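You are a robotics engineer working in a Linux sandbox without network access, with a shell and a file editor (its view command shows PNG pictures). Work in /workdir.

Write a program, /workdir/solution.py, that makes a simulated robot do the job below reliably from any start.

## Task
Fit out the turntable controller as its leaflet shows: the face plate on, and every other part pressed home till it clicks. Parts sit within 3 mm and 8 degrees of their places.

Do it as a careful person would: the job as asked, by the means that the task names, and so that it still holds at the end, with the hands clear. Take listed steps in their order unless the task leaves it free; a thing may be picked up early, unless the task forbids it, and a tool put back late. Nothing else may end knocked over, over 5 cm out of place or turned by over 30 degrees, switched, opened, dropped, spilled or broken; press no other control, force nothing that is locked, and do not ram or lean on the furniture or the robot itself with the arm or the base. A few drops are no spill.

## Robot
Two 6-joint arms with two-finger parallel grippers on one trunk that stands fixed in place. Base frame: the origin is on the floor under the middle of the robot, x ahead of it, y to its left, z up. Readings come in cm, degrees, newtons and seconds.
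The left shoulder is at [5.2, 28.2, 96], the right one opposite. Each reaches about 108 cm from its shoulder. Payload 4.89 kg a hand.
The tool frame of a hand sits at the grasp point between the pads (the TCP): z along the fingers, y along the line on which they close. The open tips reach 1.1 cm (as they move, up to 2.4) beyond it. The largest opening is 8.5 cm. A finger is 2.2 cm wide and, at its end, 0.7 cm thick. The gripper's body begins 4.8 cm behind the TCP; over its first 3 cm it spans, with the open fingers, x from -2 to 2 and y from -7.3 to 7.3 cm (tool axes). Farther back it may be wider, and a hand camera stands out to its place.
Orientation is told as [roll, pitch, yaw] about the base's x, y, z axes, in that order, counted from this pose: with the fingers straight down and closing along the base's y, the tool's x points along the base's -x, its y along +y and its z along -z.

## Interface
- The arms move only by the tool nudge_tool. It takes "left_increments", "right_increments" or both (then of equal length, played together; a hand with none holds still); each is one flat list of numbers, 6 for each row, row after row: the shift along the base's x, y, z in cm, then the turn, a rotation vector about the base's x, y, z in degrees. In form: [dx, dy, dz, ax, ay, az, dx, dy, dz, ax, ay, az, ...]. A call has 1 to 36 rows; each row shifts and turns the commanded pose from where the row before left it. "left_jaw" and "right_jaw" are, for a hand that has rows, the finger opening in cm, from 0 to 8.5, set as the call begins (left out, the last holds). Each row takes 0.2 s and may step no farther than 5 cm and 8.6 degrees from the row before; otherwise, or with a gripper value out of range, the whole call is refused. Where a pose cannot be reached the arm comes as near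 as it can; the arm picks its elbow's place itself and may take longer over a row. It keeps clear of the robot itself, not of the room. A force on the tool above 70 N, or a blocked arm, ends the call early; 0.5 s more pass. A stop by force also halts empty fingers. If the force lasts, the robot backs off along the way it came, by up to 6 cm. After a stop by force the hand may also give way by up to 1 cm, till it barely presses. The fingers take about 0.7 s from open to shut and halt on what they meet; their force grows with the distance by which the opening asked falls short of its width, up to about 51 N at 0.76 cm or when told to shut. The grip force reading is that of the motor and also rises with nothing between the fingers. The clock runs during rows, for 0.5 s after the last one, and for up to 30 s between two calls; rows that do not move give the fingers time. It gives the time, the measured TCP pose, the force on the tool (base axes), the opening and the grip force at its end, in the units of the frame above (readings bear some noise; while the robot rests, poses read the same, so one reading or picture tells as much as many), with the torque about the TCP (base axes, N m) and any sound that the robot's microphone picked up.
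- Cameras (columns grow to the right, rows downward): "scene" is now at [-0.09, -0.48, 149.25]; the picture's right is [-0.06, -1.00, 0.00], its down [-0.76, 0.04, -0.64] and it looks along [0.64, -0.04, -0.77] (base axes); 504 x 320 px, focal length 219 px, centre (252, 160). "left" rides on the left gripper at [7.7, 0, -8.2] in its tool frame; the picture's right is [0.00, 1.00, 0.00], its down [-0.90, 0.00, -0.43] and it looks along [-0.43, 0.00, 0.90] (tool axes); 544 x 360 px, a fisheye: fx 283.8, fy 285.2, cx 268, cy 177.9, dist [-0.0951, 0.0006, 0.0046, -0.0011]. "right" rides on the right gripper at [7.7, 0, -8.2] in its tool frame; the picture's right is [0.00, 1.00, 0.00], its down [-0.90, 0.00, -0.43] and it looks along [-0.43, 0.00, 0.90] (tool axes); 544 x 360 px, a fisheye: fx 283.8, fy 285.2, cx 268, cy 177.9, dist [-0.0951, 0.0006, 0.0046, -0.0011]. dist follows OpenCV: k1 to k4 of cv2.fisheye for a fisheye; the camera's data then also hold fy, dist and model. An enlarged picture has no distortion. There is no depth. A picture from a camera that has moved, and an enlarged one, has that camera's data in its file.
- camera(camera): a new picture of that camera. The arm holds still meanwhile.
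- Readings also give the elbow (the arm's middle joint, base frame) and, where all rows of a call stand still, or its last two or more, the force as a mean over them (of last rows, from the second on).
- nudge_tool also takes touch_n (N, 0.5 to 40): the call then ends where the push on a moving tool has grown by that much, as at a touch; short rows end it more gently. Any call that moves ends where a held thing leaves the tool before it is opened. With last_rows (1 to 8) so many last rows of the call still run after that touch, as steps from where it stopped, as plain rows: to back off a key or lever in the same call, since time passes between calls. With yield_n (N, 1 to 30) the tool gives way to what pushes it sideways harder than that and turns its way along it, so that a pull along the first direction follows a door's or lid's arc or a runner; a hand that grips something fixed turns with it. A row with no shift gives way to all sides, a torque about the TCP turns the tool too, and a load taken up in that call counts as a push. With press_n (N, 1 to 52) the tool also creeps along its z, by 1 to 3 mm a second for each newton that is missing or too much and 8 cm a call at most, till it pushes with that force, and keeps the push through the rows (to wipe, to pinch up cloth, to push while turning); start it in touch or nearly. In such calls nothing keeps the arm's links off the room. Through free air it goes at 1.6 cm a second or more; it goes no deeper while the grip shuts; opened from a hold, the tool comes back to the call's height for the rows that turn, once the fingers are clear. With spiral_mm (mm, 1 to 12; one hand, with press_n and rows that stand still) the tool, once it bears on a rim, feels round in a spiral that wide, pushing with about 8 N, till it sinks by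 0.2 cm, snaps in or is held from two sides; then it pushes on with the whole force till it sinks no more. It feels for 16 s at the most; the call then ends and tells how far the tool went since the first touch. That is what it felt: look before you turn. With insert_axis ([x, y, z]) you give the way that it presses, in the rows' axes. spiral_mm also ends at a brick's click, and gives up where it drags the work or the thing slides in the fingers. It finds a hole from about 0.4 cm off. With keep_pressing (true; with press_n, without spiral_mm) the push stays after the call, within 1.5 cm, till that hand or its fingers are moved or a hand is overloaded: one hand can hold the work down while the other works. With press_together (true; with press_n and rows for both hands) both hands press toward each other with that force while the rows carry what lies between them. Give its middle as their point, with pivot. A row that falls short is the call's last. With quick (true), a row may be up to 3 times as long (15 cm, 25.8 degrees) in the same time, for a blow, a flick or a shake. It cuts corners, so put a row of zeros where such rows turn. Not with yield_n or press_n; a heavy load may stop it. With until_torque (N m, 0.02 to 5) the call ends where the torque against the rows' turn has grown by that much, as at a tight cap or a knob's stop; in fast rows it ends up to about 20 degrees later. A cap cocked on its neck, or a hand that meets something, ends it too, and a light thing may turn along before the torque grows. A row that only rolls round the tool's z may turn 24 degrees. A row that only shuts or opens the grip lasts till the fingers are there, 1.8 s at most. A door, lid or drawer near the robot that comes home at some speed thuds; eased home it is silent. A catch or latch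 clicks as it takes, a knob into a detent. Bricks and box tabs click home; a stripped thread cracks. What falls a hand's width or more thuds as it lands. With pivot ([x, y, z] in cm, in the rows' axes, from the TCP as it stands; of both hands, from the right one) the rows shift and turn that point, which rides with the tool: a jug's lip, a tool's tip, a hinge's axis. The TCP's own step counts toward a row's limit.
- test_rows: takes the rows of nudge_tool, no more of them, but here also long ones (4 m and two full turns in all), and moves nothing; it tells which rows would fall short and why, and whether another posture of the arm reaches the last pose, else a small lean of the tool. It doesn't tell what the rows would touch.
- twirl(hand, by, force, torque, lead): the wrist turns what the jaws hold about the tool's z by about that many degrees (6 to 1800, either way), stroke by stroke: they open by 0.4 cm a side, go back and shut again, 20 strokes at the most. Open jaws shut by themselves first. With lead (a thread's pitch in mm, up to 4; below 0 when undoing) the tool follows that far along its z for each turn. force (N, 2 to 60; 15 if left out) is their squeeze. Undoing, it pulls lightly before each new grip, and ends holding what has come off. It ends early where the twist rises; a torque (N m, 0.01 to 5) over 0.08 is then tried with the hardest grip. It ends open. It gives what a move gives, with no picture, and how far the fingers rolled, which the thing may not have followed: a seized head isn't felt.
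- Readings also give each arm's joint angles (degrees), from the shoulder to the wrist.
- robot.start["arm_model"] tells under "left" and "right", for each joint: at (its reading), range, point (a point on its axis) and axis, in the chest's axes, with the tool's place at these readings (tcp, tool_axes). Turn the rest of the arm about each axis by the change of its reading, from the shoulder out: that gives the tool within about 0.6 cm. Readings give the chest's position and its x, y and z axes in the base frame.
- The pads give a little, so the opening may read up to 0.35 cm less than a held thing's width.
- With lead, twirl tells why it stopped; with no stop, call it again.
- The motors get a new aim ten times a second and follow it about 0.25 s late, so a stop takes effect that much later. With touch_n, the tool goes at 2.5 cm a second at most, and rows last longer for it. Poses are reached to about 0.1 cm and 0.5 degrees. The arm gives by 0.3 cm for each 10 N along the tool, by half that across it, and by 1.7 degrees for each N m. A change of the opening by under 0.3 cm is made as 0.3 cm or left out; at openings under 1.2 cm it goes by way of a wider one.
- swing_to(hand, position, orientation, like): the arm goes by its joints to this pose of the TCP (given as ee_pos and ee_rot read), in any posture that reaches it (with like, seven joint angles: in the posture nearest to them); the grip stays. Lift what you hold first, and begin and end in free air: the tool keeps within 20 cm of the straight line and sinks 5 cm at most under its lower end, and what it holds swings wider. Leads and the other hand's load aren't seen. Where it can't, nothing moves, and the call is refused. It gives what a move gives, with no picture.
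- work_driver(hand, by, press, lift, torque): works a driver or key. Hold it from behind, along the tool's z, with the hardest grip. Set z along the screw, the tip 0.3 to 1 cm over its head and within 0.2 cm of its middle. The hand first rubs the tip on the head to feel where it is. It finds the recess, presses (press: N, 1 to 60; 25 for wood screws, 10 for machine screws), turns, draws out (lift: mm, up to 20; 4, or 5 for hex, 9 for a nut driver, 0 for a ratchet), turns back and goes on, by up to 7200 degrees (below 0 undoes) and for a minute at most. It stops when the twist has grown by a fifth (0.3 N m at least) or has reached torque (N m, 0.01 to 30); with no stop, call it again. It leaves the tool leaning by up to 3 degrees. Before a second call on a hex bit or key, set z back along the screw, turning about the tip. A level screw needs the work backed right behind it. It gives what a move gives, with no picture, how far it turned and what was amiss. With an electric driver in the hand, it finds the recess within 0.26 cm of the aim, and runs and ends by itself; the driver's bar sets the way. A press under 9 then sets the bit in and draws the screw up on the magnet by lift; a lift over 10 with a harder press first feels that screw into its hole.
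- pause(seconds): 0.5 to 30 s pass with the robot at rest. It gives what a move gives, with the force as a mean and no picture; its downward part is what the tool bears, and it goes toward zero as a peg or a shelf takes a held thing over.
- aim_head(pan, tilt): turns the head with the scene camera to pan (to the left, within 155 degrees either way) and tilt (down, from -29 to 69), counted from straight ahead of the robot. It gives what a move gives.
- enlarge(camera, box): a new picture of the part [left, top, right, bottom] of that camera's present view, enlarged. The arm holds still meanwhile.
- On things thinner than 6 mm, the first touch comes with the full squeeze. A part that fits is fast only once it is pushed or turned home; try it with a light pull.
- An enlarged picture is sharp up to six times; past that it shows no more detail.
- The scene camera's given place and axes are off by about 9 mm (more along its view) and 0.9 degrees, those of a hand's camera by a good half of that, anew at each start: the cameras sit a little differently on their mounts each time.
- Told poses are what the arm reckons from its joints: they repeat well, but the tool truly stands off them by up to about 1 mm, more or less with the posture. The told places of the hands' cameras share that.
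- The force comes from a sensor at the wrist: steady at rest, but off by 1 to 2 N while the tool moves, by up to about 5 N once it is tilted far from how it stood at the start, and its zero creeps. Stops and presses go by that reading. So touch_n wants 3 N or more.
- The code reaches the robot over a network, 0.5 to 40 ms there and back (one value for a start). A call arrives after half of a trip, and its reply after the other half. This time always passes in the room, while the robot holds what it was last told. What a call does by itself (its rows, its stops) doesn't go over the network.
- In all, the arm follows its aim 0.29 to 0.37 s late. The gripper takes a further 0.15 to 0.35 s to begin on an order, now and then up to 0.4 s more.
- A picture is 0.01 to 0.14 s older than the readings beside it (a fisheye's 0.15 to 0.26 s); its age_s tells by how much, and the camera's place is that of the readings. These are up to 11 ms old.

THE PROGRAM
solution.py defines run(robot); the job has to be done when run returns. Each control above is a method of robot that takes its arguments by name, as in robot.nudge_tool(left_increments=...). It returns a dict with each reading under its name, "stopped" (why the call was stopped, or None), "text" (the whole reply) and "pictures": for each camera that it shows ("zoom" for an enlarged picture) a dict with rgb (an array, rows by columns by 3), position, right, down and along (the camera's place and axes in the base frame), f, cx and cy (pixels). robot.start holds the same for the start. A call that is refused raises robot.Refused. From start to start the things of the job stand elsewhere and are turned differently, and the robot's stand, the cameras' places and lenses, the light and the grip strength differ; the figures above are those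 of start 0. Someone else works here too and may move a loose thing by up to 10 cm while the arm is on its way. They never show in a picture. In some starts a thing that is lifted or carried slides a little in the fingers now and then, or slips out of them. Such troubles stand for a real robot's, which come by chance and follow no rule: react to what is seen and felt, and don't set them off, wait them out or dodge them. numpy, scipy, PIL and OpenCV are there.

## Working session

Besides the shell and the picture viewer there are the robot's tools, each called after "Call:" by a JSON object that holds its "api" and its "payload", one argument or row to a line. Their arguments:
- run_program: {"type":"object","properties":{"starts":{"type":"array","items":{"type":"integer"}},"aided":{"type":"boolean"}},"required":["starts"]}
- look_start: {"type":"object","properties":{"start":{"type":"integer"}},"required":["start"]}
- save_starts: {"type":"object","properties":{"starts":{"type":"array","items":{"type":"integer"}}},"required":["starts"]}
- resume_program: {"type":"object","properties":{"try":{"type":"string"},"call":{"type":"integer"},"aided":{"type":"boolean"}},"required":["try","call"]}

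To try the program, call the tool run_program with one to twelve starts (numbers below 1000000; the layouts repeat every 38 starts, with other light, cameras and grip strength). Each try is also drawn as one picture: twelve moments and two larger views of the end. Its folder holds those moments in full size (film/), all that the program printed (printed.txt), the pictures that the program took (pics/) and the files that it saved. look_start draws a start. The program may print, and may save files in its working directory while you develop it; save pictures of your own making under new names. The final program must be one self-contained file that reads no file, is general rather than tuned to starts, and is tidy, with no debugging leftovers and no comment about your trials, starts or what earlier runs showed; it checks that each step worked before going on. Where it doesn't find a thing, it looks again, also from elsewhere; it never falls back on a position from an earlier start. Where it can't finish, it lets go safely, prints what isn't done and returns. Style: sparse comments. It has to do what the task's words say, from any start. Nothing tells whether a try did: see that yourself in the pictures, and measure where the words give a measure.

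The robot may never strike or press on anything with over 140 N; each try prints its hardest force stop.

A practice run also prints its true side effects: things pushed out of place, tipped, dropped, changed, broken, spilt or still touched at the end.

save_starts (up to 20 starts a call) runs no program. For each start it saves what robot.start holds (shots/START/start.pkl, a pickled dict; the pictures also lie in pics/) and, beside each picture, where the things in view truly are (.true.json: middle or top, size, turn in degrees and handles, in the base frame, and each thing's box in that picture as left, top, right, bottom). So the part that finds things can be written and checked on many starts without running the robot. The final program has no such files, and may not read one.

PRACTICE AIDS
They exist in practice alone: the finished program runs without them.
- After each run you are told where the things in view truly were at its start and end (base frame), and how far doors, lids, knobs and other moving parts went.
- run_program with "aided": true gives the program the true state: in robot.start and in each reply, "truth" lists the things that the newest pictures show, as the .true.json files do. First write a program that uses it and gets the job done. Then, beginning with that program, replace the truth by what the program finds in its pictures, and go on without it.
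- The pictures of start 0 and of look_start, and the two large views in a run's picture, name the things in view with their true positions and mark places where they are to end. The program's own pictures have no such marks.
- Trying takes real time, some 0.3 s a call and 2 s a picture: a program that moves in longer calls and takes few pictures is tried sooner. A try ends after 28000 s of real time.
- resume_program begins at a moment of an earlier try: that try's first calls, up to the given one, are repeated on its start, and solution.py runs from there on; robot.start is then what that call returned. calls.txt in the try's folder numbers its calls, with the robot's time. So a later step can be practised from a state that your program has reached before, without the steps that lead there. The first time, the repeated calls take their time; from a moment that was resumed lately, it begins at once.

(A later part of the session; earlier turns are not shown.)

```bash
cd /workdir && cat src/k_bench.py
```

```text
# ---------------------------------------------------------------- the bench

BENCH_HEIGHT = 75.0
HEADROOM, CARRYING_HEADROOM, MARGIN = 8.0, 1.0, 1.2
DETOURS = [(lift, 0) for lift in (0, 1, 2, 3, 4.5, 6, 9)]
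DETOURS += [(5, 8), (16, 0), (12, 14), (10, -10), (22, 8), (22, 22), (20, -14)]


class GiveUp(Exception):
    pass


class Part:
    """A part: at first a coloured patch, after a close look a kind with a pose."""

    def __init__(self, colour, point, name=None, T=None):
        self.colour, self.point, self.name, self.T = colour, point, name, T

    @property
    def kind(self):
        return KINDS[self.name]

    def put(self, T):
        self.T, self.point = T, carry(T, self.kind.middle)

    def boxes(self):
        if self.name:
            return part_boxes(self.kind, self.T)
        if self.colour == "white" and self.T is not None:
            return box(0.8 * Z, (21, 4.6, 1.6), self.T)
        return box(self.point, (3.4, 3.4, 3.6))


class Bench:
    """Where things are, and how the hands get about and look at them."""

    def __init__(self, robot):
        self.robot = robot
        self.hands = [Hand(robot, "right"), Hand(robot, "left")]
        self.hand = None
        self.board = self.chassis = self.leaflet = None
        self.assembly = CHASSIS
        self.fitted, self.loose, self.cloth = [], [], np.zeros((0, 15))
        self.rays = {}
        self.stations, self.record = [], {}

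    @property
    def level(self):
        return self.board[2, 3]

    def ground(self):
        return np.vstack([between((-150, -60, -30), (150, 150, -BOARD_SIZE[2]), self.board),
                          box((0, 0, -5), (*BOARD_SIZE[:2], 10), self.board)])

    def standing(self):
        """What stands on the table and has to be kept clear of; beyond the board's ends nothing is known."""
        boxes = [between((side * 51, y, 0), (side * 120, 70, top), self.board)
                 for side in (-1, 1) for y, top in ((-20, 9), (12, 27))]
        boxes.append(between((-51, 17, 0), (51, 60, 27), self.board) if self.leaflet is None
                     else leaflet_boxes(self.leaflet))
        if self.chassis is not None:
            boxes += [chassis_boxes(self.chassis)] + [moved(part.boxes(), self.chassis) for part in self.fitted]
        return np.vstack(boxes)

    def clutter(self, but=None):
        return np.vstack([self.cloth] + [part.boxes() for part in self.loose if part is not but])

    def airspace(self, low=False):
        """What a travelling hand has to stay out of."""
        top = CARRYING_HEADROOM if low else HEADROOM
        return np.vstack([self.standing(), self.clutter(), between((-150, -60, -30), (150, 150, top), self.board)])

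    def on_chassis(self, point, margin=0.0):
        return (np.abs(carry(inverse(self.chassis), point)[:2]) < np.add((10.5, 7.2), margin)).all()

    def screens(self):
        """The solids that can hide a loose part."""
        solids = [] if self.leaflet is None else as_solids(leaflet_boxes(self.leaflet))
        return solids + ([] if self.chassis is None else self.assembly.placed(self.chassis))

    # -- getting about

    def routes(self, hand, start, goal):
        """Clear ways between two poses in free air, the shortest first. A load is carried low and slowly."""
        room, opening, step = (self.airspace(True), None, 1.6) if hand.load else (self.airspace(), OPEN, 4)

        def gap(T):
            return clearance(hand.boxes(T, opening), room)[0] if Posture(hand.side, T).ok else -9

        need = min(MARGIN, max(gap(start), -0.5), gap(goal)) - 0.3
        top = max(start[2, 3], goal[2, 3])
        ways = [[pose(T[:3, :3], (*(T[:2, 3] + inward * unit(hand.base[:2] - T[:2, 3])), top + lift))
                 for T in (start, goal)] for lift, inward in DETOURS]
        for way in [[]] + ways:
            stops = [start] + way + [goal]
            poses = [T for a, b in zip(stops, stops[1:]) for T in glide(hand.side, a, b, step)]
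            if need > -1 and all(gap(T) >= need for T in poses):
                yield poses

    def over(self, hand, T, opening=None):
        """Pose T, raised till the hand is free to travel."""
        lifts = np.outer(np.arange(0, 14, 0.2), Z)
        gaps = clearance(hand.boxes(T, opening), self.airspace(bool(hand.load)), lifts, MARGIN)
        return shifted(T, lifts[gaps.argmax()])

    def travel(self, hand, goal, jaw=None):
        """Brings a hand to a pose in free air; tells whether it got there."""
        up = self.over(hand, hand.T)
        if up[2, 3] - hand.T[2, 3] > 0.3 and not hand.slide(up):
            return False
        routes = zip(range(4), self.routes(hand, hand.T, goal))
        poses = next((poses for _, poses in routes if hand.can(poses)), None)
        if poses is None or not hand.send(rows_along(hand.T, poses) + [STILL] * 3, jaw):
            return False
        return np.linalg.norm(hand.T[:3, 3] - goal[:3, 3]) < 1 and np.linalg.norm(turn_between(hand.T, goal)) < 4

    def rest_pose(self, hand):
        for yaw in np.array([15, 45, 75]) * np.sign(hand.base[1]):
            T = pose(upright(yaw), hand.base + turn(Z, yaw) @ (40, 0, 18))
            if self.board is None or (np.abs(carry(inverse(self.board), T[:3, 3])[:2]) > (43, 30)).any():
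                break
        return T

    def park(self, hand):
        goal = self.rest_pose(hand)
        if not hand.parked and np.linalg.norm(goal - hand.T) > 1 and not self.travel(hand, goal):
            self.withdraw(hand)
        hand.parked = True

    def withdraw(self, hand):
        """Straight up and back to the rest pose, with no need of a map."""
        goal = self.rest_pose(hand)
        back = 0.2 * (goal[:3, 3] - hand.T[:3, 3]) * (1, 1, 0)
        low = shifted(hand.T, np.clip(goal[2, 3] - hand.T[2, 3], 0, 8) * Z)
        high = pose(hand.T[:3, :3], (*(hand.T[:3, 3] + back)[:2], goal[2, 3]))
        hand.send(rows_along(hand.T, [low, high] + glide(hand.side, high, goal)))

    def use(self, hand):
        """Makes this the working hand, with the other one out of its way."""
        for other in self.hands:
            if other is not hand:
                self.park(other)
        self.hand = hand
        if not hand.calibrated and self.chassis is not None:
            hand.calibrated = True
            self.calibrate(hand)

    # -- looking

    def viewpoints(self, hand, point, radius, distance):
        for yaw in range(0, 360, 30):
            for lean in (35, 22, 8, -8, -24):
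                R = upright(yaw, lean)
                for off in (20, 5, -10) if radius < distance / 4 else (9,):
                    ray = R @ CAMERA[:3, :3] @ turn(X, off) @ Z
                    T = pose(R, point - distance * ray - R @ CAMERA[:3, 3])
                    arm = Posture(hand.side, T)
                    if arm.ok and angle(ray, -Z) < 52:
                        yield T, ray, arm.wrist

    def look(self, point, radius, distance, dislike, hands=None):
        """A view of a point from the reachable pose that dislike(pose, ray) rates lowest, or None."""
        choices = []
        for hand in hands or self.hands:
            now = Posture(hand.side, hand.T).wrist
            extra = 0 if hand is self.hand else 25 + 0.1 * np.linalg.norm(point - hand.base)
            choices += [(dislike(T, ray) + 0.1 * np.linalg.norm(wrist - now) + extra, hand, T, ray)
                        for T, ray, wrist in self.viewpoints(hand, point, radius, distance)]
        room, screens, refused = self.airspace(), self.screens(), {hand: [] for hand in self.hands}
        corners = point + 0.25 * radius * np.array([Z, X, -X, Y, -Y]) * (1, 1, 0)
        for _, hand, T, ray in sorted(choices, key=lambda choice: choice[0]):
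            wrist = carry(T, -HAND * Z)
            if len(refused[hand]) > 5 or any(np.linalg.norm(wrist - other) < 7 for other in refused[hand]):
                continue
            if clearance(hand.boxes(T, OPEN), room)[0] < 0.8:
                continue
            if radius < 10 and hidden(corners, point - distance * ray, screens).mean() > 0.3:
                continue
            self.use(hand)
            if self.travel(hand, T, None if hand.load else OPEN):
                view = hand.photo(point, radius)
                if radius > 10:
                    view.cast = hand.cast = colour_cast(view, self.board)
                return view
            refused[hand].append(wrist)
        return None

    def overview(self, x, y, hands=None):
        """A wide view of a place on the board, from a direction unlike the earlier ones."""
        rays = self.rays.setdefault((x, y), [])
        view = self.look(carry(self.board, (x, y, 0)), 20, 42, fresh(rays, 14, 25), hands)
        if view:
            rays.append(view.T[:3, 2])
        return view

    def find_board(self):
        best = board_in_scene(self.robot.start["pictures"]["scene"], BENCH_HEIGHT)
        for hand in self.hands:
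            self.withdraw(hand)
        for pan in (None, 0, -35, 35, -70, 70):
            if best[0] < (4 if pan is None else 25):
                break
            if pan is not None:
                self.robot.aim_head(pan=pan, tilt=52)
            picture = self.robot.camera(camera="scene")["pictures"]["scene"]
            best = min(best, board_in_scene(picture, BENCH_HEIGHT), key=lambda fit: fit[0])
        if best[0] > 35:
            raise GiveUp("the work board was not found")
        self.board = facing_away(best[1])

    def find_chassis(self, hands=None):
        for x, y in ((0, 0), (0, 0), (-14, 0), (14, 0), (0, 8), (0, -8)):
            view = self.overview(x, y, hands)
            found = view and find_chassis(self.assembly, [view], self.board)
            if found is not None:
                self.chassis = pose(turn(Z, heading(found)), found[:3, 3])
                return
        raise GiveUp("the chassis was not found")

    def calibrate(self, hand):
        """Finds how the hand's camera sits on its mount, by looking at the chassis from several sides."""
        for _ in range(3):
            middle, poses, views = carry(self.chassis, PCB * Z), [], []

            def dislike(T, ray):
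                spin = min([np.linalg.norm(turn_between(T, U)) for U in poses] + [70])
                spread = min([angle(ray, middle - view.eye) for view in views] + [50])
                return max(angle(ray, -Z), 42 if views else 15) - 0.3 * spin - spread

            for _ in range(5):
                view = self.look(middle, 11, 27, dislike, [hand])
                if view:
                    poses.append(hand.T)
                    views.append(view)
            correction, chassis, misfit = calibration(self.assembly, views, self.chassis)
            if misfit < 0.04:
                hand.correction, self.chassis = correction, pose(turn(Z, heading(chassis)), chassis[:3, 3])
                self.board[2, 3] = chassis[2, 3]
                return
            self.find_chassis([hand])

    def survey(self, wide=False):
        """Maps the board, the leaflet and the cloth, and notes every patch that may be a loose part."""
        end = 29 if wide else 22
        views = [self.overview(x, y) for x, y in ((-end, -4), (-end, 14), (0, 14), (0, -4), (end, -4), (end, 14))]
        views = [view for view in views if view]
        self.board = find_board(views, self.board)
        leaflet = find_leaflet(views, self.board)
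        self.leaflet = self.leaflet if leaflet is None else leaflet
        for view in views:
            view.blockers += self.screens()
        self.cloth = cloth_boxes(views, self.board)
        known, self.loose = [part for part in self.loose if part.name], []
        for colour, point, T in sightings(views, self.board, end + 21):
            same = [p for p in known if p.colour == colour and np.linalg.norm(p.point - point) < 1.2]
            self.loose.append(same[0] if same else Part(colour, point, T=T))
            known = [p for p in known if p not in same[:1]]

    def review(self, cover=()):
        """Views of the chassis from the same three stations each time; brings its pose up to date.

        cover: solids on the chassis that may hide some of it.
        """
        shape = copy.copy(self.assembly)
        shape.solids = shape.solids + list(cover)
        for _ in range(3):
            middle, views, rays = carry(self.chassis, RIM * Z), {}, []
            for n, (hand, T) in enumerate(self.stations):
                self.use(hand)
                if self.travel(hand, T, OPEN):
                    views[n] = hand.photo(middle, 12)
            while len(self.stations) < 3 and len(rays) < 4:
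                view = self.look(middle, 12, 27, fresh(rays, 24, 48), [hand for hand, _ in self.stations[:1]])
                rays.append(unit(middle - view.eye) if view else Z)
                if view:
                    views[len(self.stations)] = view
                    self.stations.append((view.hand, view.hand.T))
            T, _ = firm_match(shape, self.chassis, list(views.values()), 0.3, CHASSIS_GIVE, 0.5)
            fits = [match(shape, T, [view], (0.12, 0.07, 0.04, 0.03), (0.2, 0.5)) for view in views.values()]
            if len(fits) > 1 and np.mean([support for _, support in fits]) > 0.47:
                self.chassis = pose(turn(Z, heading(T)), T[:3, 3])
                for view, (seen, _) in zip(views.values(), fits):
                    view.T, view.chassis = self.chassis @ inverse(seen) @ view.T, self.chassis
                    view.blockers += self.assembly.placed(self.chassis)
                return views
            self.find_chassis()
            self.stations, self.record = [], {}
        raise GiveUp("the chassis cannot be seen well")

    def search_chassis(self, name, views, guesses):
        """Finds a part that has fallen on the chassis, by what has changed there since the last record."""
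        for n in views.keys() & self.record.keys():
            views[n].news = changes(self.record[n], views[n])
        views = [view for view in views.values() if view.news is not None]
        point = fallen_at(KINDS[name].colour, views, self.chassis)
        if point is None:
            return False
        part = Part(KINDS[name].colour, point)
        self.loose.insert(0, part)
        if name != "face plate" and point[2] < self.level + PCB:
            return self.inspect(part)
        views += self.close_ups(point, KINDS[name].radius)
        levels = self.level + PCB * (name != "face plate"), self.level + 5.2
        readings = read_part([name], views, point, levels, guesses)
        if name == "face plate":
            readings = [r for r in read_plate(views, readings[0][2] if readings else guesses[0]) if r[0] > 0.55]
        if not readings:
            self.loose.pop(0)
            return False
        part.name = name
        part.put(readings[0][2])
        return True

    def close_ups(self, point, size):
        rays = []
        for _ in range(3):
            view = self.look(point, size + 2.5, 22 if size < 5 else 28, fresh(rays, 15, 45))
            if view:
                rays.append(unit(point - view.eye))
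                view.news = np.zeros(view.rgb.shape[:2], np.uint8)
                view.blockers += self.screens()
                yield view

    def inspect(self, part):
        """Looks closely at a part till its kind and pose are plain. If it isn't there, it is struck off."""
        names = [name for name in KINDS if KINDS[name].colour == part.colour]
        plate = part.colour == "white"
        views, rays, readings, sure = [], [], [], False
        while len(rays) < 4 and not sure:
            view = self.look(part.point, *((12.5, 28) if plate else (4.5, 22)), fresh(rays, 15, 45))
            if view is None:
                break
            rays.append(unit(part.point - view.eye))
            if not plate:
                outline = outline_near(view, part.colour, part.point, 2.0)
                if outline is None and len(rays) > len(views) + 1:
                    break
                if outline is None:
                    continue
                if not views:
                    part.point = view.on_level(cv2.convexHull(outline)[:, 0].mean(0), part.point[2])
            views.append(view)
            if len(views) > 1:
                levels = (self.level - BOARD_SIZE[2], self.level)
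                readings = read_plate(views, part.T) if plate else read_part(names, views, part.point, levels)
                score, ahead = (0.62, 0.04) if plate else (0.25, 0.1)
                sure = bool(readings) and readings[0][0] > score and lead(readings) > ahead
        if readings and readings[0][0] > (0.5 if plate else 0.03):
            part.name = readings[0][1]
            part.put(readings[0][2])
            self.loose = [p for p in self.loose if p is part or p.colour != part.colour
                          or np.linalg.norm(p.point - part.point) > 0.8 * part.kind.radius]
            return True
        self.loose.remove(part)
        return False


def fresh(rays, slant, spread):
    """Rates a first view by how steep it is, later ones by how far they are from the earlier rays."""
    def dislike(_, ray):
        if not rays:
            return 1.5 * max(angle(ray, -Z), slant)
        return -1.5 * min(spread, *(angle(ray, other) for other in rays)) + max(angle(ray, -Z) - spread, 0) / 2
    return dislike


def lead(readings):
    """By how much the best reading beats the best one that tells another story."""
    score, name, T = readings[0]
    rivals = [s for s, other, U in readings[1:]
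              if other != name or name == "face plate" or apart(KINDS[name], T[:3, :3], U[:3, :3]) > 20]
    return score - max(rivals, default=-1)
```

```bash
cd /workdir && cat src/l_plan.py
```

```text
# ---------------------------------------------------------------- planning a grasp

SHIFTS = np.array([(u, 0, s) for u in np.arange(-1.2, 1.21, 0.15) for s in np.arange(-0.6, 2.41, 0.1)])
LET_GO = 0.7


class Grip:
    """One way of turning the hand to a part, with all the places where the fingers could then sit."""

    def __init__(self, kind, R, width, along):
        self.width = width
        ends = abs(R[2, 1]) > 0.5
        middle = kind.middle if ends else np.mean(kind.grip) * Z
        half = np.minimum(kind.size / 2, 1.6)
        if ends:
            face = [(x, y, 0) for x in spaced(-half[0], half[0], 0.15) for y in spaced(-half[1], half[1], 0.15)]
            points, cell = 0.7 * np.array(face), 0.008
        elif kind.round:
            points, cell = np.outer(spaced(*kind.grip, 0.05), Z) - middle, 0.065
        else:
            way = np.abs(np.cross(R[:, 1], Z))
            face = [a * way + z * Z for a in spaced(-half @ way, half @ way, 0.15) for z in spaced(*kind.grip, 0.15)]
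            points, cell = np.array(face) - middle, 0.0225
        middle, on_pad = middle + along * X, (points @ R)[None] - SHIFTS[:, None]
        area = cell * ((np.abs(on_pad[..., 0]) < 1.0) & (on_pad[..., 2] < -0.03)).sum(1)
        useful = (area > 0.3) & (SHIFTS[:, 2] - ((kind.corners - middle) @ R[:, 2]).min() < 4.2)
        self.shifts = SHIFTS[useful]
        self.cost = 25 / np.minimum(area[useful], 3.5) + 3 * np.abs(self.shifts[:, 0]) + 2 * abs(along)
        self.G = pose(R, middle - tip_reach(width) * R[:, 2])

    def at(self, i):
        """The tool's pose in the part's frame."""
        return self.G @ pose(p=self.shifts[i])

    def gaps(self, boxes, T, room, enough):
        """For each place of the fingers, how far these boxes of the tool stay from the room with the part at T."""
        tool = T @ self.G
        return clearance(moved(boxes, tool), room, self.shifts @ tool[:3, :3].T, enough)

    def fingers(self, margin):
        return np.vstack([finger_boxes(self.width)[::4], finger_boxes(self.width + margin)])


def grips(kind, up, steepest=66):
    """The grips on a part that come from above; up is the base's z in the part's frame."""
    closings = [X, -X, Y, -Y]
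    if kind.round:
        first = unit(np.cross(Z, up)) if abs(up[2]) < 0.99 else X
        closings = [turn(Z, a) @ first for a in range(0, 360, 15)]
    for y in closings + [Z, -Z]:
        width = kind.size[np.abs(y).argmax()]
        if abs(y @ up) < 0.75 and width < 7:
            for a in np.arange(0, 360, 7.5):
                z = turn(y, a) @ (X if abs(y[2]) > 0.5 else -Z)
                if angle(z, -up) < steepest:
                    for along in (0, -4, 4, -8, 8) if kind.size[0] > 10 else (0,):
                        yield np.column_stack([np.cross(y, z), y, z]), width, along


def pinches(kind, T, R):
    """Where fingers turned by R meet a part at pose T on two roughly opposite spots: cost, tool pose and width."""
    cloud = (carry(T, kind.shape.rows[:, :3]) - carry(T, kind.middle)) @ R
    for u, depth in itertools.product(np.arange(-1.6, 1.7, 0.4), cloud[:, 2].min() + np.arange(0.6, 2.7, 0.25)):
        on = cloud[(np.abs(cloud[:, 0] - u) < 1.1) & (cloud[:, 2] < depth)]
        if len(on) < 10 or not 0.9 < np.ptp(on[:, 1]) < 7:
            continue
        low, high = on[:, 1].min(), on[:, 1].max()
        a, b = on[on[:, 1] < low + 0.2].mean(0), on[on[:, 1] > high - 0.2].mean(0)
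        hold = min(depth - max(a[2], b[2]), 1.1 - max(abs(a[0] - u), abs(b[0] - u)), 0.7)
        if hold > 0.2 and angle(b - a, Y) < 35:
            place = np.array([u, (low + high) / 2, depth - tip_reach(high - low)])
            cost = angle(b - a, Y) + 12 / hold + 4 * np.hypot(*(a + b)[::2] / 2)
            yield cost, pose(R, carry(T, kind.middle) + R @ place), high - low


def sides(closing):
    """The sides that a part can be laid on while the fingers close along this line."""
    ways = [X, Y] if abs(closing[2]) > 0.5 else [np.cross(closing, Z)]
    return ways + [-way for way in ways]


def tight(gap, least, easy, weight):
    """The cost of a narrow gap."""
    return np.where(gap < least, np.inf, weight * np.clip((easy - gap) / (easy - least), 0, 1) ** 2)


def way_out(T):
    """The steepest way up that doesn't drag the fingers across what lies between them."""
    return unit(Z - T[2, 1] * T[:3, 1])


class Move:
    """A hand takes a part by a grasp, with its fingers open by gape, and brings it to a goal pose."""

    def __init__(self, hand, grasp, width, gape, goal, seated=False, rough=False):
        self.hand, self.grasp, self.width, self.gape = hand, grasp, width, gape
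        self.goal, self.seated, self.rough = goal, seated, rough


class History:
    """The grips that failed on a part, the spots where it was set down, and how often it was only shifted."""

    def __init__(self):
        self.grips, self.spots, self.shifts = [], [], 0

    def failures(self, R):
        return sum(np.linalg.norm(R - other) < 0.5 for other in self.grips)


class Planner:
    """Finds the move that brings a part to its seat, or else to a better position on the board."""

    def __init__(self, bench, part, seat, history):
        self.bench, self.part, self.kind, self.seat, self.history = bench, part, part.kind, seat, history
        self.room = np.vstack([bench.ground(), bench.standing()])
        self.clutter = bench.clutter(part)
        self.up = part.T[2, :3]
        self.turns = list(grips(self.kind, self.up))
        self.taken, self.refused = {}, {hand: [] for hand in bench.hands}

    def best(self):
        """The cheapest move that the arm can make. Each stage is worked out only when its turn may have come."""
        def stage(penalty, moves, *arguments):
            yield penalty + 20, None
            yield from ((penalty + max(cost, 20), move) for cost, move in moves(*arguments))

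        stands, detour = self.up[2] > 0.9, 130 + 120 * self.history.shifts
        stages = [stage(0, self.to_seat, 0, 16), stage(20, self.to_seat, 16, 39),
                  stage(detour if stands else 50, self.to_board, [Z]),
                  stage(detour + 60 * stands, self.to_board, None), stage(detour + 80, self.to_board, [-Z]),
                  stage(detour + 250, self.pluck)]
        moves = heapq.merge(*stages, key=lambda entry: entry[0])
        return next((move for _, move in moves if move and self.feasible(move)), None)

    def taking(self, n):
        """A grip, and for each place of the fingers the cost of taking the part so and the opening for that."""
        if n not in self.taken:
            grip, T = Grip(self.kind, *self.turns[n]), self.part.T
            cost, gape = np.full(len(grip.shifts), np.inf), 0
            tool = T @ grip.G
            if len(cost) and any(Posture(hand.side, tool).ok for hand in self.bench.hands):
                base = grip.cost + tight(grip.gaps(HAND_BODY, T, self.room, 2), 0.5, 2, 15)
                base += tight(grip.gaps(HAND_BODY, T, self.clutter, 1), -2, 0.6, 150)
                base += 0.15 * angle(tool[:3, 2], -Z) + 25 * abs(tool[2, 1])
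                base += 60 * self.history.failures(tool[:3, :3])
                costs = [base + extra + tight(grip.gaps(grip.fingers(margin), T, self.room, 0.5), 0.04, 0.35, 14)
                         + tight(grip.gaps(grip.fingers(margin), T, self.clutter, 0.6), -1.2, 0.5, 250)
                         for margin, extra in ((1.7, 0), (0.8, 10))]
                cost, gape = np.minimum(*costs), grip.width + np.where(costs[0] <= costs[1], 1.7, 0.8)
            self.taken[n] = grip, cost, gape
        return self.taken[n]

    def reaching(self, hand, T):
        """The cost of a hand's posture at pose T."""
        arm = Posture(hand.side, T)
        if not arm.ok or not Posture(hand.side, shifted(T, 9 * Z)).ok:
            return np.inf
        return 0.3 * max(abs(arm.wrist[2]) - 140, 0) + max(28 - arm.stretch, arm.stretch - 78, 0)

    def hands_for(self, grasp):
        tool = self.part.T @ grasp
        for hand in self.bench.hands:
            cost = self.reaching(hand, tool)
            if cost < np.inf and clearance(body_boxes(hand.side, tool), self.room)[0] > 0.45:
                yield hand, cost + 12 * (hand is not self.bench.hand), Posture(hand.side, tool).wrist

    def to_seat(self, least, most):
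        spins = range(0, 360, 15) if self.kind.round else (0,) if self.part.name == "face plate" else (0, 180)
        options, known = [], {}
        for n, (R, _, along) in enumerate(self.turns):
            lean = angle(R[:, 2], -Z)
            if along or abs(R[2, 1]) > 0.5 or not least <= lean < most or not np.isfinite(self.taking(n)[1]).any():
                continue
            grip, taking, gape = self.taking(n)
            for goal in (self.seat @ pose(turn(Z, spin)) for spin in spins):
                key = tuple(np.round((goal @ grip.G)[:3].ravel(), 2) + 0.0)
                if key not in known:
                    known[key] = (tight(grip.gaps(grip.fingers(LET_GO), goal, self.room, 0.6), 0.1, 0.45, 20)
                                  + tight(grip.gaps(HAND_BODY, goal, self.room, 2), 0.5, 2, 15))
                cost = taking + known[key] + 1.2 * lean if len(known[key]) == len(taking) else taking + np.inf
                i = cost.argmin()
                if cost[i] < np.inf:
                    options.append((cost[i], grip.at(i), grip.width, gape[i], goal))
        moves, best = [], np.inf
        for cost, grasp, width, gape, goal in sorted(options, key=lambda option: option[0]):
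            if len(moves) > 40 and cost > best + 15:
                break
            for hand, effort, wrist in self.hands_for(grasp):
                effort += self.reaching(hand, goal @ grasp)
                effort += 0.02 * np.linalg.norm(wrist - Posture(hand.side, goal @ grasp).wrist)
                effort += 0.01 * np.linalg.norm(wrist - Posture(hand.side, hand.T).wrist)
                if effort < np.inf:
                    moves.append((cost + effort, Move(hand, grasp, width, gape, goal, seated=True)))
                    best = min(best, cost + effort)
        return sorted(moves, key=lambda entry: entry[0])

    def to_board(self, ups):
        """Moves that set the part down on a free spot, with one of these directions upward, or else on its side."""
        floor, options = box((0, 0, -5), (200, 200, 10)), []
        for n, (R, _, _) in enumerate(self.turns):
            for up in ups or sides(R[:, 1]):
                lean = angle(R[:, 2], -up)
                if lean > 66 or not np.isfinite(self.taking(n)[1]).any():
                    continue
                grip, taking, gape = self.taking(n)
                rest = pose(swing(up, Z))
                rest[:3, 3] = -carry(rest, self.kind.middle) * (1, 1, 0) - lowest(self.kind, rest) * Z
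                squat = carry(rest, self.kind.corners)[:, 2].max() < min(self.kind.size[:2]) * 1.3
                cost = taking + 0.15 * lean + tight(grip.gaps(HAND_BODY, rest, floor, 2), 0.5, 2, 15)
                cost += tight(grip.gaps(grip.fingers(0)[:6], rest, floor, 0.5), -0.35 if squat else 0.03, 0.3, 22)
                cost += 40 * self.history.shifts * (up @ self.up > 0.9)
                i = cost.argmin()
                if cost[i] < np.inf:
                    options += [(cost[i] + effort, hand, grip.at(i), grip.width, gape[i], rest, wrist)
                                for hand, effort, wrist in self.hands_for(grip.at(i))]
        spots, yaws = self.free_spots() if options else [], heading(self.bench.board) + np.arange(0, 360, 18)
        for cost, hand, grasp, width, gape, rest, wrist in sorted(options, key=lambda option: option[0])[:25]:
            goals = []
            for dislike, spot in spots:
                for goal in (pose(turn(Z, yaw), spot) @ rest for yaw in yaws):
                    arm = Posture(hand.side, goal @ grasp)
                    if arm.ok:
                        goals.append((dislike + 0.03 * np.linalg.norm(arm.wrist - wrist), goal))
            goals = (goal for _, goal in sorted(goals, key=lambda entry: entry[0]) if self.lands_clear(goal))
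            goals = (goal for goal in goals if self.roomy(hand, goal @ grasp, width + 2) and self.can_go_on(goal))
            for _, goal in zip(range(2), goals):
                yield cost, Move(hand, grasp, width, gape, goal)

    def pluck(self):
        """Moves for a part that leaves no room for a proper grip: it is pinched anyhow and put on a free spot."""
        T, options = self.part.T, []
        if not self.bench.on_chassis(self.part.point, 1):
            return []
        for yaw, lean, roll in itertools.product(range(0, 360, 15), (0, 20, -20), (0, 20, -20)):
            R = upright(yaw, lean) @ turn(X, roll)
            extra = 0.3 * angle(R[:, 2], -Z) + 60 * self.history.failures(R)
            options += [(cost + extra, tool, width) for cost, tool, width in pinches(self.kind, T, R)]
        goals = [shifted(T, spot - (*self.part.point[:2], lowest(self.kind, T))) for _, spot in self.free_spots()]
        goals, moves = list(filter(self.lands_clear, goals)), []
        for cost, tool, width in sorted(options, key=lambda option: option[0]):
            if len(moves) > 30:
                break
            fingers = moved(finger_boxes(width + 0.5), tool)
            gap = clearance(fingers, self.room, enough=0.5)[0]
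            if gap < 0 or clearance(fingers, self.part.boxes())[0] < 0:
                continue
            grasp = inverse(T) @ tool
            for hand, effort, _ in self.hands_for(grasp):
                goal = next((goal for goal in goals if self.roomy(hand, goal @ grasp, width + 2)), None)
                if goal is not None:
                    move = Move(hand, grasp, width, width + 0.5 + gap, goal, rough=True)
                    moves.append((cost + effort + 40 * (0.5 - gap), move))
        return sorted(moves, key=lambda entry: entry[0])

    def spare_place(self, move, origin):
        """Where to stand a part that would not go in."""
        goals = filter(self.lands_clear, (pose(move.goal[:3, :3], spot) for _, spot in self.free_spots()))
        return next((T for T in goals if self.roomy(move.hand, T @ move.grasp, move.width + 2)), origin)

    def lands_clear(self, goal):
        corners = carry(inverse(self.bench.board) @ goal, np.clip(self.kind.corners, -5.5, 5.5))
        gap = clearance(part_boxes(self.kind, goal), np.vstack([self.clutter, self.room[2:]]))[0]
        return gap > 1 and (np.abs(corners[:, :2]) < np.array(BOARD_SIZE[:2]) / 2 - 0.5).all()

    def roomy(self, hand, T, opening):
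        if self.reaching(hand, T) > 4:
            return False
        boxes = hand.boxes(T, opening)
        return clearance(boxes, self.clutter)[0] > 0.6 and clearance(boxes, self.room[2:])[0] > 1.2

    def can_go_on(self, goal):
        """Whether a part that is laid on its side there could next be taken from its top end, to be stood up."""
        if abs(goal[2, 2]) > 0.5:
            return True
        R = upright(np.degrees(np.arctan2(-goal[1, 2], -goal[0, 2])), -35)
        T = pose(R, carry(goal, self.kind.middle) - 2 * R[:, 2])
        return any(self.roomy(hand, T, min(self.kind.size[0] + 2, OPEN)) for hand in self.bench.hands)

    def free_spots(self):
        """Places on the board with room round them, and how ill each would serve."""
        bench = self.bench
        spots = carry(bench.board, [(x, y, 0) for x in range(-27, 28, 2) for y in range(-11, 12, 2)])
        others = np.vstack([bench.standing(), self.clutter])
        room = clearance(box((0, 0, 1.5), (0.1, 0.1, 1)), others, spots, 9) - min(self.kind.radius, 3)
        base = min((hand.base for hand in bench.hands), key=lambda base: np.linalg.norm(base - self.seat[:3, 3]))
        far = np.linalg.norm((spots - base)[:, :2], axis=1)
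        dislike = -3 * np.minimum(room, 5) + 0.5 * np.maximum(np.maximum(far - 82, 38 - far), 0)
        dislike += 0.08 * sum(np.linalg.norm(spots - end, axis=1) for end in (self.part.point, self.seat[:3, 3]))
        for used in self.history.spots:
            dislike += 12 * (np.linalg.norm((spots - used)[:, :2], axis=1) < 4.5)
        chosen = []
        for i in np.argsort(dislike):
            if room[i] > 1.5 and len(chosen) < 14 and all(np.linalg.norm(spots[i] - s) > 4.5 for _, s in chosen):
                chosen.append((dislike[i], spots[i]))
        return chosen

    def feasible(self, move):
        """Whether the arm stays clear on its way down to both ends, and can go from one to the other."""
        bench, hand = self.bench, move.hand
        take, put = self.part.T @ move.grasp, move.goal @ move.grasp
        ends, refused = np.stack([take, put])[:, :3, :3], self.refused[hand]
        if len(refused) > 12 or any(np.linalg.norm(ends - other) < 0.5 for other in refused):
            return False
        rise = np.array([1.2, 3, 5.5])[:, None]
        for T, opening, way in ((take, move.gape, way_out(take)), (put, move.width + LET_GO, Z)):
            if clearance(body_boxes(hand.side, T), self.room, np.vstack([0 * Z, rise * way])).min() < 0.45:
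                return False
            if clearance(moved(finger_boxes(opening), T), self.room, rise * way).min() < 0.05:
                return False
        above = [bench.over(hand, T, OPEN) for T in (take, shifted(put, 4 * Z))]
        across = next(bench.routes(hand, *above), None)
        there = next(bench.routes(hand, bench.over(hand, hand.T), above[0]), None)
        if across is None or there is None:
            return False
        bench.use(hand)
        there = next(bench.routes(hand, bench.over(hand, hand.T), above[0]), there)
        if hand.can(there + [take] * 3 + above[:1] * 3 + across + [put]):
            return True
        refused.append(ends)
        return False
```

```bash
cd /workdir && cat src/m_work.py src/j_hand.py
```

```text
# ---------------------------------------------------------------- doing the job

FORCES = 8, 17, 27, 38, 52


class Step:
    """A part, its pose on the chassis, and how far it sinks from where it first meets its seat."""

    def __init__(self, name, xy, height=PCB, depth=RIM - PCB):
        self.name, self.seat, self.depth = name, pose(p=(*xy, height)), depth
        self.kind, self.snaps = KINDS[name], name != "face plate"

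    def nearest(self, T):
        """The seat, spun as far as the part's symmetry allows towards pose T on the chassis."""
        if self.kind.round:
            return pose(swing(T[:3, 2], Z) @ T[:3, :3], self.seat[:3, 3])
        return self.seat @ pose(turn(Z, 180 * (self.snaps and T[0, 0] < 0)))

    def stages(self, chassis, T):
        """The poses near T that the part has when it is home, half in, and on the rim."""
        seat = self.nearest(inverse(chassis) @ T)
        return [chassis @ shifted(seat, up * self.depth * Z) for up in (0, 0.5, 1)]

    def misplaced(self, T):
        """How far a part at pose T is from the seat: sideways, upward and in degrees."""
        off = T[:3, 3] - self.seat[:3, 3]
        return np.hypot(*off[:2]), off[2], np.linalg.norm(turn_between(T, self.nearest(T)))

    def entered(self, T):
        aside, above, turned = self.misplaced(T)
        return aside < 0.3 and above < (self.depth + 0.15 if self.snaps else 0.8) and turned < 11

    def home(self, T):
        aside, above, turned = self.misplaced(T)
        return aside < 0.25 and above < 0.2 and turned < 6


LEAFLET = [Step("relay", BORES["relay"][0]), Step("capacitor", CAP_RING),
           Step("fuse carrier", BORES["fuse 1"][0]), Step("fuse carrier", BORES["fuse 2"][0]),
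           Step("short plug", BORES["short"][0]), Step("long plug", BORES["long"][0]), Step("timer", BORES["timer"][0]),
           Step("face plate", (0, LAMP[1]), 3.35, 1.55), Step("knob", SHAFTS[0], 5.0, 1.15),
           Step("knob", SHAFTS[1], 5.0, 1.15), Step("lens", LAMP, 4.87, 0.85)]


def overlap(kind, T, view):
    """How well a part at pose T covers the patch of its colour: 0 to 1."""
    outline = outline_near(view, kind.colour, carry(T, kind.middle), 0.5)
    if outline is None:
        return 0.0
    a, b = cv2.convexHull(outline), cv2.convexHull(np.float32(view.project(carry(T, kind.corners))))
    return cv2.intersectConvexConvex(a, b)[0] / max(cv2.contourArea(a), cv2.contourArea(b))


class Fitter:
    def __init__(self, robot):
        self.bench = Bench(robot)
        self.step, self.done = None, []

    # -- finding and taking

    def fetch(self):
        """A loose part for this step, looked at closely; the bench is searched anew while there is none."""
        bench, name = self.bench, self.step.name
        for again in range(4):
            if again and not (again == 2 and self.search_chassis(bench.chassis)):
                bench.survey(wide=again > 1)
            while True:
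                known = [part for part in bench.loose if part.name == name]
                if known:
                    return known[0]
                unknown = [part for part in bench.loose if part.colour == KINDS[name].colour and part.name is None]
                if not unknown:
                    break
                bench.inspect(unknown[0])
        return None

    def search_chassis(self, T, views=None):
        bench = self.bench
        views = views or bench.review()
        return bench.search_chassis(self.step.name, views, self.step.stages(bench.chassis, T))

    def recover(self, part, T, views=None):
        """Looks for a part that was last known at pose T, and then for whatever else has moved."""
        bench, point = self.bench, carry(T, part.kind.middle)
        if bench.on_chassis(point, 1 + part.kind.radius) and self.search_chassis(T, views):
            return
        landed = shifted(T, (bench.level - lowest(part.kind, T)) * Z)
        guess = Part(part.colour, np.array([*point[:2], bench.level + 0.8]), T=landed)
        bench.loose.insert(0, guess)
        if bench.on_chassis(point) or not bench.inspect(guess):
            bench.survey()

    def confirm(self, part, view):
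        """Checks that a part still lies where it was seen, and sharpens its pose."""
        give = (0.5, 0.5, 0.08), (1.5, 1.5, 8)
        T, support = firm_match(part.kind.shape, part.T, [view], 0.3, give, 0.45)
        plain = part.colour != "white" and not self.bench.on_chassis(part.point, 1.5)
        if support < 0.25 or (plain and support + overlap(part.kind, T, view) < 1.05):
            return False
        part.put(T)
        return True

    def pick(self, part, move):
        bench, hand = self.bench, move.hand
        if not bench.travel(hand, bench.over(hand, part.T @ move.grasp, OPEN), OPEN):
            return False
        if not self.confirm(part, hand.photo(part.point, part.kind.radius + 2.2, bench.screens())):
            return False
        goal = part.T @ move.grasp
        way = way_out(goal)
        hand.send([STILL] * 3, jaw=move.gape)
        near = shifted(goal, 0.6 * way)
        if hand.slide(shifted(goal, 4.5 * way)) and hand.slide(near, 0.5, touch_n=5):
            hand.settle(near, 0.15)
            if not hand.slide(goal, 0.1, rest=1, touch_n=4):
                hand.slide(shifted(hand.T, 0.12 * way), rest=1)
        if np.linalg.norm(hand.T[:3, 3] - goal[:3, 3]) < 0.45:
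            hand.grip(0)
            if (0.7 if move.rough else move.width - 0.35) < hand.opening < move.width + 0.35:
                held = inverse(hand.T) @ part.T
                R = swing(held[:3, :3] @ move.grasp[:3, 1], Y) @ held[:3, :3]
                part.put(pose(R, carry(held, part.kind.middle) * (1, 0, 1) - R @ part.kind.middle))
                bench.loose.remove(part)
                hand.load = part
                hand.slide(shifted(hand.T, 1.5 * way), 0.5)
                return True
            hand.grip(move.gape)
        hand.slide(shifted(hand.T, 3 * way), 1)
        return False

    def check_load(self, hand, view, slack):
        """Measures how the part sits in the fingers, where it may have slid; tells whether it was made out."""
        part, view = hand.load, view.within(hand.T)

        def fit(slid, swung, slack):
            R = turn(Y, swung)
            guess = pose(R, part.point - R @ part.point + slid) @ part.T
            give = (slack, 0.05, slack), (1, 30 * slack, 1)
            return match(part.kind.shape, guess, [view], (0.14, 0.09, 0.05, 0.03), give)

        T, support = fit(0 * Z, 0, slack)
        if support < 0.33:
            slides = 0 * Z, 0.4 * Z, 0.8 * Z, 1.3 * Z, -0.4 * Z, 0.4 * X, -0.4 * X
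            others = [fit(slid, swung, 0.3) for slid in slides for swung in (0, 13, -13, 26, -26)]
            T, support = max([(T, support)] + [f for f in others if f[1] > support + 0.28], key=lambda f: f[1])
        if support > 0.25:
            part.put(T)
        return support > 0.25

    def fits_at(self, hand, T):
        """Whether the hand, without its load, has room at pose T."""
        bench = self.bench
        boxes = np.vstack([body_boxes(hand.side, T), moved(finger_boxes(hand.opening), T)])
        return Posture(hand.side, T).ok and clearance(boxes, np.vstack([bench.ground(), bench.standing()]))[0] > -0.12

    # -- putting down

    def let_go(self, hand, wider):
        part, hand.load = hand.load, None
        part.put(hand.T @ part.T)
        hand.grip(hand.opening + wider)
        hand.slide(shifted(hand.T, 2.5 * Z), 0.8)
        return part

    def set_down(self, hand, goal, tool, doubted=False):
        """Lowers the load till it touches: to the goal, or if it sits ill in the fingers with the hand at pose tool."""
        bench, part = self.bench, hand.load
        if not bench.travel(hand, bench.over(hand, tool)):
            tool = shifted(hand.T, (tool[2, 3] - hand.T[2, 3]) * Z)
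        seen = self.check_load(hand, hand.photo(carry(hand.T, part.point), part.kind.radius + 1.2), 0.2)
        now = (hand.T @ part.T)[:3, :3]
        better = pose(swing(now @ goal[2, :3], Z) @ now, goal[:3, 3]) @ inverse(part.T)
        if seen and np.linalg.norm(better[:3, 3] - tool[:3, 3]) < 2.5 and self.fits_at(hand, better):
            tool = better
        hand.slide(pose(tool[:3, :3], (*tool[:2, 3], max(hand.T[2, 3], tool[2, 3] + 1.5))))
        if hand.slide(shifted(tool, 0.6 * Z), 0.4, touch_n=5):
            hand.slide(shifted(tool, -1.2 * Z), 0.07, touch_n=3)
        self.let_go(hand, 1.6)
        placed, tipped = at_rest(part.kind, part.T)
        if seen and not doubted and tipped < 12 and abs(lowest(part.kind, placed) - bench.level) < 0.5:
            part.put(shifted(placed, (bench.level - lowest(part.kind, placed)) * Z))
            bench.loose.insert(0, part)
        else:
            self.recover(part, part.T)

    def line_up(self, hand, step):
        """Brings the load just over its seat, by what the camera shows of both. Gives the hand's pose for home."""
        bench, part, chassis = self.bench, hand.load, self.bench.chassis
        for round_ in range(4):
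            view = hand.photo(carry(chassis, step.seat[:3, 3] + step.depth * Z), 7 if round_ else 9)
            if not self.check_load(hand, view, 0.1 if round_ else 0.2):
                return None
            view.blockers += part.kind.shape.placed(hand.T @ part.T)
            chassis, support = firm_match(bench.assembly, chassis, [view], 0.3, CHASSIS_GIVE, 0.6)
            goal = chassis @ step.nearest(inverse(chassis) @ hand.T @ part.T) @ inverse(part.T)
            if support < 0.4 or not self.fits_at(hand, goal):
                return None
            off = hand.T[:3, 3] - goal[:3, 3]
            if np.hypot(*off[:2]) < 0.3 and off[2] < step.depth + 0.9:
                hand.settle(shifted(goal, max(off[2], step.depth + 0.25) * Z), 0.08)
                return goal
            hand.slide(shifted(goal, max(off[2], step.depth + 0.5) * Z))
            hand.slide(shifted(goal, (step.depth + 0.5) * Z), 0.4, rest=3, touch_n=5)
        return None

    def insert(self, move, step):
        """Presses the load into its seat and lets go. Tells whether it clicked; None if it is still held."""
        bench, hand = self.bench, move.hand
        if not bench.travel(hand, bench.over(hand, move.goal @ move.grasp)):
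            return None
        for _ in range(2):
            goal = self.line_up(hand, step)
            if goal is None:
                return None
            if not step.snaps:
                hand.slide(shifted(goal, 0.3 * Z), 0.15, touch_n=4)
            clicked = hand.press(FORCES if step.snaps else FORCES[:1], goal[2, 3] + (0.35 if step.kind.round else -1))
            if clicked or (clicked is not None and hand.T[2, 3] - goal[2, 3] < 0.45):
                self.let_go(hand, LET_GO)
                return clicked
            hand.slide(shifted(hand.T, (step.depth + 0.3) * Z), 0.3)
            hand.slide(shifted(goal, (step.depth + 0.7) * Z), 0.3, rest=3, touch_n=5)
        return None

    def poke(self, point, stroke):
        """Brings shut finger tips just over a point, turned so as to have room for a stroke from there."""
        bench = self.bench
        choices = [(hand, pose(upright(heading(bench.chassis) + yaw), point + tip_reach(0) * Z))
                   for hand in bench.hands for yaw in range(0, 360, 30)]
        room = bench.standing()

        def dislike(choice):
            hand, T = choice
            gap = clearance(hand.boxes(T, 0), room, np.outer((0, 0.5, 1), stroke), 1.0).min()
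            return 20 * (hand is not bench.hand) + 0.1 * abs(Posture(hand.side, T).wrist[2]) - 100 * gap

        for hand, T in sorted((c for c in choices if Posture(c[0].side, c[1]).ok), key=dislike)[:4]:
            bench.use(hand)
            if bench.travel(hand, bench.over(hand, T, OPEN), 0):
                hand.slide(shifted(T, 0.5 * Z), 0.4, touch_n=5)
                hand.settle(shifted(T, 0.5 * Z), 0.12)
                return hand
        return None

    def push(self, part, step):
        """Presses a part that stands in its seat with the shut finger tips. Tells whether it clicked."""
        hand = self.poke(carry(part.T, (0 if step.snaps else 2.9, 0, part.kind.size[2])), -step.depth / 2 * Z)
        if hand is None:
            return False
        clicked = hand.press(FORCES if step.snaps else FORCES[:2])
        hand.slide(shifted(hand.T, 3 * Z), 1)
        return clicked

    def shove(self, part):
        """Slides a face plate that lies too close beside the chassis along it, till an end stands out."""
        outward = (part.point - self.bench.chassis[:3, 3]) * (1, 1, 0)
        along = unit(part.T[:3, 0] * (1, 1, 0))
        along *= np.copysign(1, along @ outward)
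        behind = part.point - 11.7 * along + 1.6 * unit(outward - (outward @ along) * along)
        hand = self.poke(np.array([*behind[:2], self.bench.level]), 6 * along)
        if hand:
            hand.slide(shifted(hand.T, 6 * along), 0.4, touch_n=4)
            hand.slide(shifted(hand.T, 3 * Z - 0.5 * along), 1)
            part.put(shifted(part.T, 5 * along))

    # -- the steps

    def check(self, part, step, clicked, pushed):
        """Looks at a part that was left in its seat. If it is home it joins the assembly, else it is loose again."""
        bench = self.bench
        seat = step.nearest(inverse(bench.chassis) @ part.T)
        views = bench.review(step.kind.shape.placed(seat))
        fits = [match(step.kind.shape, T, list(views.values()), (0.14, 0.08, 0.05, 0.03), (0.3, 5))
                for T in step.stages(bench.chassis, part.T)]
        T, support = max(fits, key=lambda fit: fit[1])
        seen, local = support > 0.58, inverse(bench.chassis) @ T
        if clicked or (seen and step.home(local) and (pushed or not step.snaps)):
            part.put(seat)
            bench.fitted.append(part)
            bench.assembly = bench.assembly.joined(step.kind.shape, seat)
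            bench.record = views
            return True
        if seen and step.entered(local):
            part.put(T)
            bench.loose.insert(0, part)
        else:
            self.recover(part, part.T, views)
        return False

    def handle(self, part, step, history):
        """Makes one move with a part. Tells whether it clicked; None if it wasn't left in its seat."""
        bench, origin = self.bench, part.T
        planner = Planner(bench, part, bench.chassis @ step.seat, history)
        move = planner.best()
        if move is None:
            bench.loose.remove(part)
            flat = carry(part.T, part.kind.corners)[:, 2].max() < bench.level + 2
            if step.name == "face plate" and flat and bench.on_chassis(part.point, 4.5):
                self.shove(part)
            self.recover(part, part.T)
            return None
        hand = move.hand
        try:
            if not self.pick(part, move):
                print(f"The {step.name} was not gripped; looking for it again.")
                history.grips.append((origin @ move.grasp)[:3, :3])
                bench.loose.remove(part)
                self.recover(part, origin)
            elif not move.seated:
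                history.shifts += not move.rough and move.goal[2, :3] @ origin[2, :3] > 0.9
                history.spots.append(carry(move.goal, part.kind.middle))
                self.set_down(hand, move.goal, move.goal @ move.grasp, doubted=move.rough)
            else:
                clicked = self.insert(move, step)
                if clicked is not None:
                    return clicked
                print(f"The {step.name} did not go in; setting it down for a new grip.")
                history.grips.append((origin @ move.grasp)[:3, :3])
                place = planner.spare_place(move, origin)
                history.spots.append(place[:3, 3])
                self.set_down(hand, place, place @ move.grasp, doubted=True)
                bench.review()
        except Slipped:
            print(f"The {step.name} slipped out of the fingers; looking for it.")
            self.let_go(hand, 0)
            self.recover(part, part.T)
        return None

    def fit(self, step):
        bench, history, pushes = self.bench, History(), 0
        self.step = step
        for _ in range(14):
            part = self.fetch()
            if part is None:
                break
            push = pushes < 2 and step.entered(inverse(bench.chassis) @ part.T)
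            pushes = pushes + 1 if push else 0
            if push:
                bench.loose.remove(part)
            clicked = self.push(part, step) if push else self.handle(part, step, history)
            if clicked is not None and self.check(part, step, clicked, push):
                return True
        return False

    def work(self):
        bench = self.bench
        bench.find_board()
        bench.find_chassis()
        bench.use(bench.hand)
        bench.survey()
        bench.record = bench.review()
        for step in LEAFLET:
            if not self.fit(step):
                raise GiveUp(f"the {step.name} could not be fitted")
            self.done.append(step)

    def finish(self):
        """Lowers whatever is still held, lets go of it and takes both hands away."""
        bench = self.bench
        for hand in bench.hands:
            if hand.load:
                hand.load = None
                hand.slide(shifted(hand.T, -12 * Z), 0.3, touch_n=4)
                hand.grip(hand.opening + 1.5)
        leave = bench.park if len(self.done) == len(LEAFLET) else bench.withdraw
        for hand in sorted(bench.hands, key=lambda hand: hand is not bench.hand):
            leave(hand)


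def run(robot):
    fitter = Fitter(robot)
    try:
        fitter.work()
    except Exception as reason:
        print("Stopped:", repr(reason))
    fitter.finish()
    left = [step.name for step in LEAFLET if step not in fitter.done]
    print("Not fitted: " + ", ".join(left) if left else "All parts are fitted.")

# ---------------------------------------------------------------- working a hand

STILL = np.zeros(6)


class Slipped(Exception):
    """What a hand held has left its fingers."""


class Hand:
    """One arm with its gripper and camera."""

    def __init__(self, robot, side):
        self.robot, self.side = robot, side
        self.base = BASE * (1, -1 if side == "left" else 1, 1)
        self.lens = robot.start["pictures"][side]
        self.correction, self.cast = np.eye(4), np.zeros(2)
        self.calibrated = self.parked = False
        self.load = None
        self.clicks = 0
        self.read(robot.start)

    def read(self, reply):
        R = Rotation.from_euler("xyz", reply[self.side + "_ee_rot"], degrees=True).as_matrix()
        self.T = pose(R @ DOWN, reply[self.side + "_ee_pos"])
        self.opening = reply[self.side + "_opening"]
        self.stopped = reply.get("stopped")
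        self.clicks += bool(re.search("heard:.*(snap|click)", reply.get("text", "")))

    def send(self, rows, jaw=None, **options):
        """Plays rows; tells whether they ran to their end."""
        self.parked = False
        if jaw is not None:
            options[self.side + "_jaw"] = float(np.clip(jaw, 0, OPEN))
        for i in range(0, len(rows), 36):
            options[self.side + "_increments"] = np.ravel(rows[i:i + 36]).tolist()
            self.read(self.robot.nudge_tool(**options))
            if self.load and (self.opening < 0.6 or "left the tool" in str(self.stopped)):
                raise Slipped
            if self.stopped:
                return False
        return True

    def can(self, poses):
        """Asks the robot whether the arm can follow these poses."""
        stops = [self.T] + poses[len(poses) % 3:-1:3][-34:] + poses[-1:]
        rows = [[*(B[:3, 3] - A[:3, 3]), *turn_between(A, B)] for A, B in zip(stops, stops[1:])]
        try:
            return "short" not in self.robot.test_rows(**{self.side + "_increments": np.ravel(rows).tolist()})["text"]
        except self.robot.Refused:
            return True

    def slide(self, T, step=3.0, rest=0, **options):
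        """Goes to T in a straight line, in rows of about so many cm."""
        row = np.concatenate([T[:3, 3] - self.T[:3, 3], turn_between(self.T, T)])
        n = int(max(np.linalg.norm(row[:3]) / step, np.linalg.norm(row[3:]) / 5)) + 1
        return self.send([row / n] * n + [STILL] * rest, **options)

    def settle(self, T, within):
        """Works off what the arm is short of pose T, sideways and in its turn."""
        for _ in range(3):
            if np.linalg.norm((T - self.T)[:2, 3]) < within and np.linalg.norm(turn_between(self.T, T)) < 1.2:
                break
            self.slide(T, 1.0, rest=1)

    def grip(self, opening):
        self.send([STILL] * 5, jaw=opening)

    def bear(self, force, **options):
        """Pushes down with this force; gives how far the hand sank."""
        height = self.T[2, 3]
        self.send([STILL] * (6 if 3 < force < 50 else 9), press_n=force, insert_axis=[0, 0, -1], **options)
        return height - self.T[2, 3]

    def press(self, forces, rim=np.inf):
        """Pushes down, harder step by step, till there is a click, and eases off.

        A load that sticks above the height rim feels round for its hole.
        Tells whether it clicked; None if it found no hole.
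        """
        clicks, lost = self.clicks, False
        for n, force in enumerate(forces):
            sticks = self.bear(force) < 0.08 and self.T[2, 3] > rim
            if n == 1 and sticks and self.clicks == clicks:
                lost = self.bear(force, spiral_mm=4) < 0.12 and "sank" not in str(self.stopped)
            if lost or self.clicks > clicks:
                break
        self.bear(3)
        return self.clicks > clicks or (None if lost else False)

    def boxes(self, T, opening=None):
        """The room that the hand takes at pose T, with what it holds."""
        boxes = [body_boxes(self.side, T), moved(finger_boxes(self.opening if opening is None else opening), T)]
        return np.vstack(boxes + ([part_boxes(self.load.kind, T @ self.load.T)] if self.load else []))

    def photo(self, point, radius, blockers=()):
        """An enlarged picture of so many cm round a point."""
        q, lens = carry(inverse(self.T @ CAMERA @ self.correction), point), self.lens
        off = np.arctan2(np.hypot(*q[:2]), q[2])
        off *= np.polyval([*lens["dist"][::-1], 1], off ** 2)
        middle = (lens["cx"], lens["cy"]) + off * unit(q[:2]) * (lens["f"], lens["fy"])
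        half, size = lens["f"] * np.arctan2(radius, np.linalg.norm(q)), np.array(lens["rgb"].shape[1::-1])
        middle = np.clip(middle, 0.3 * half, size - 0.3 * half)
        corners = np.concatenate([np.maximum(middle - half, 0), np.minimum(middle + half, size)])
        picture = self.robot.enlarge(camera=self.side, box=corners.tolist())["pictures"]["zoom"]
        own = as_solids(moved(np.vstack([finger_boxes(self.opening), HAND_BODY[:1]]), self.T))
        view = View(picture, self.correction, own + list(blockers), self.cast)
        view.hand = self
        return view
```

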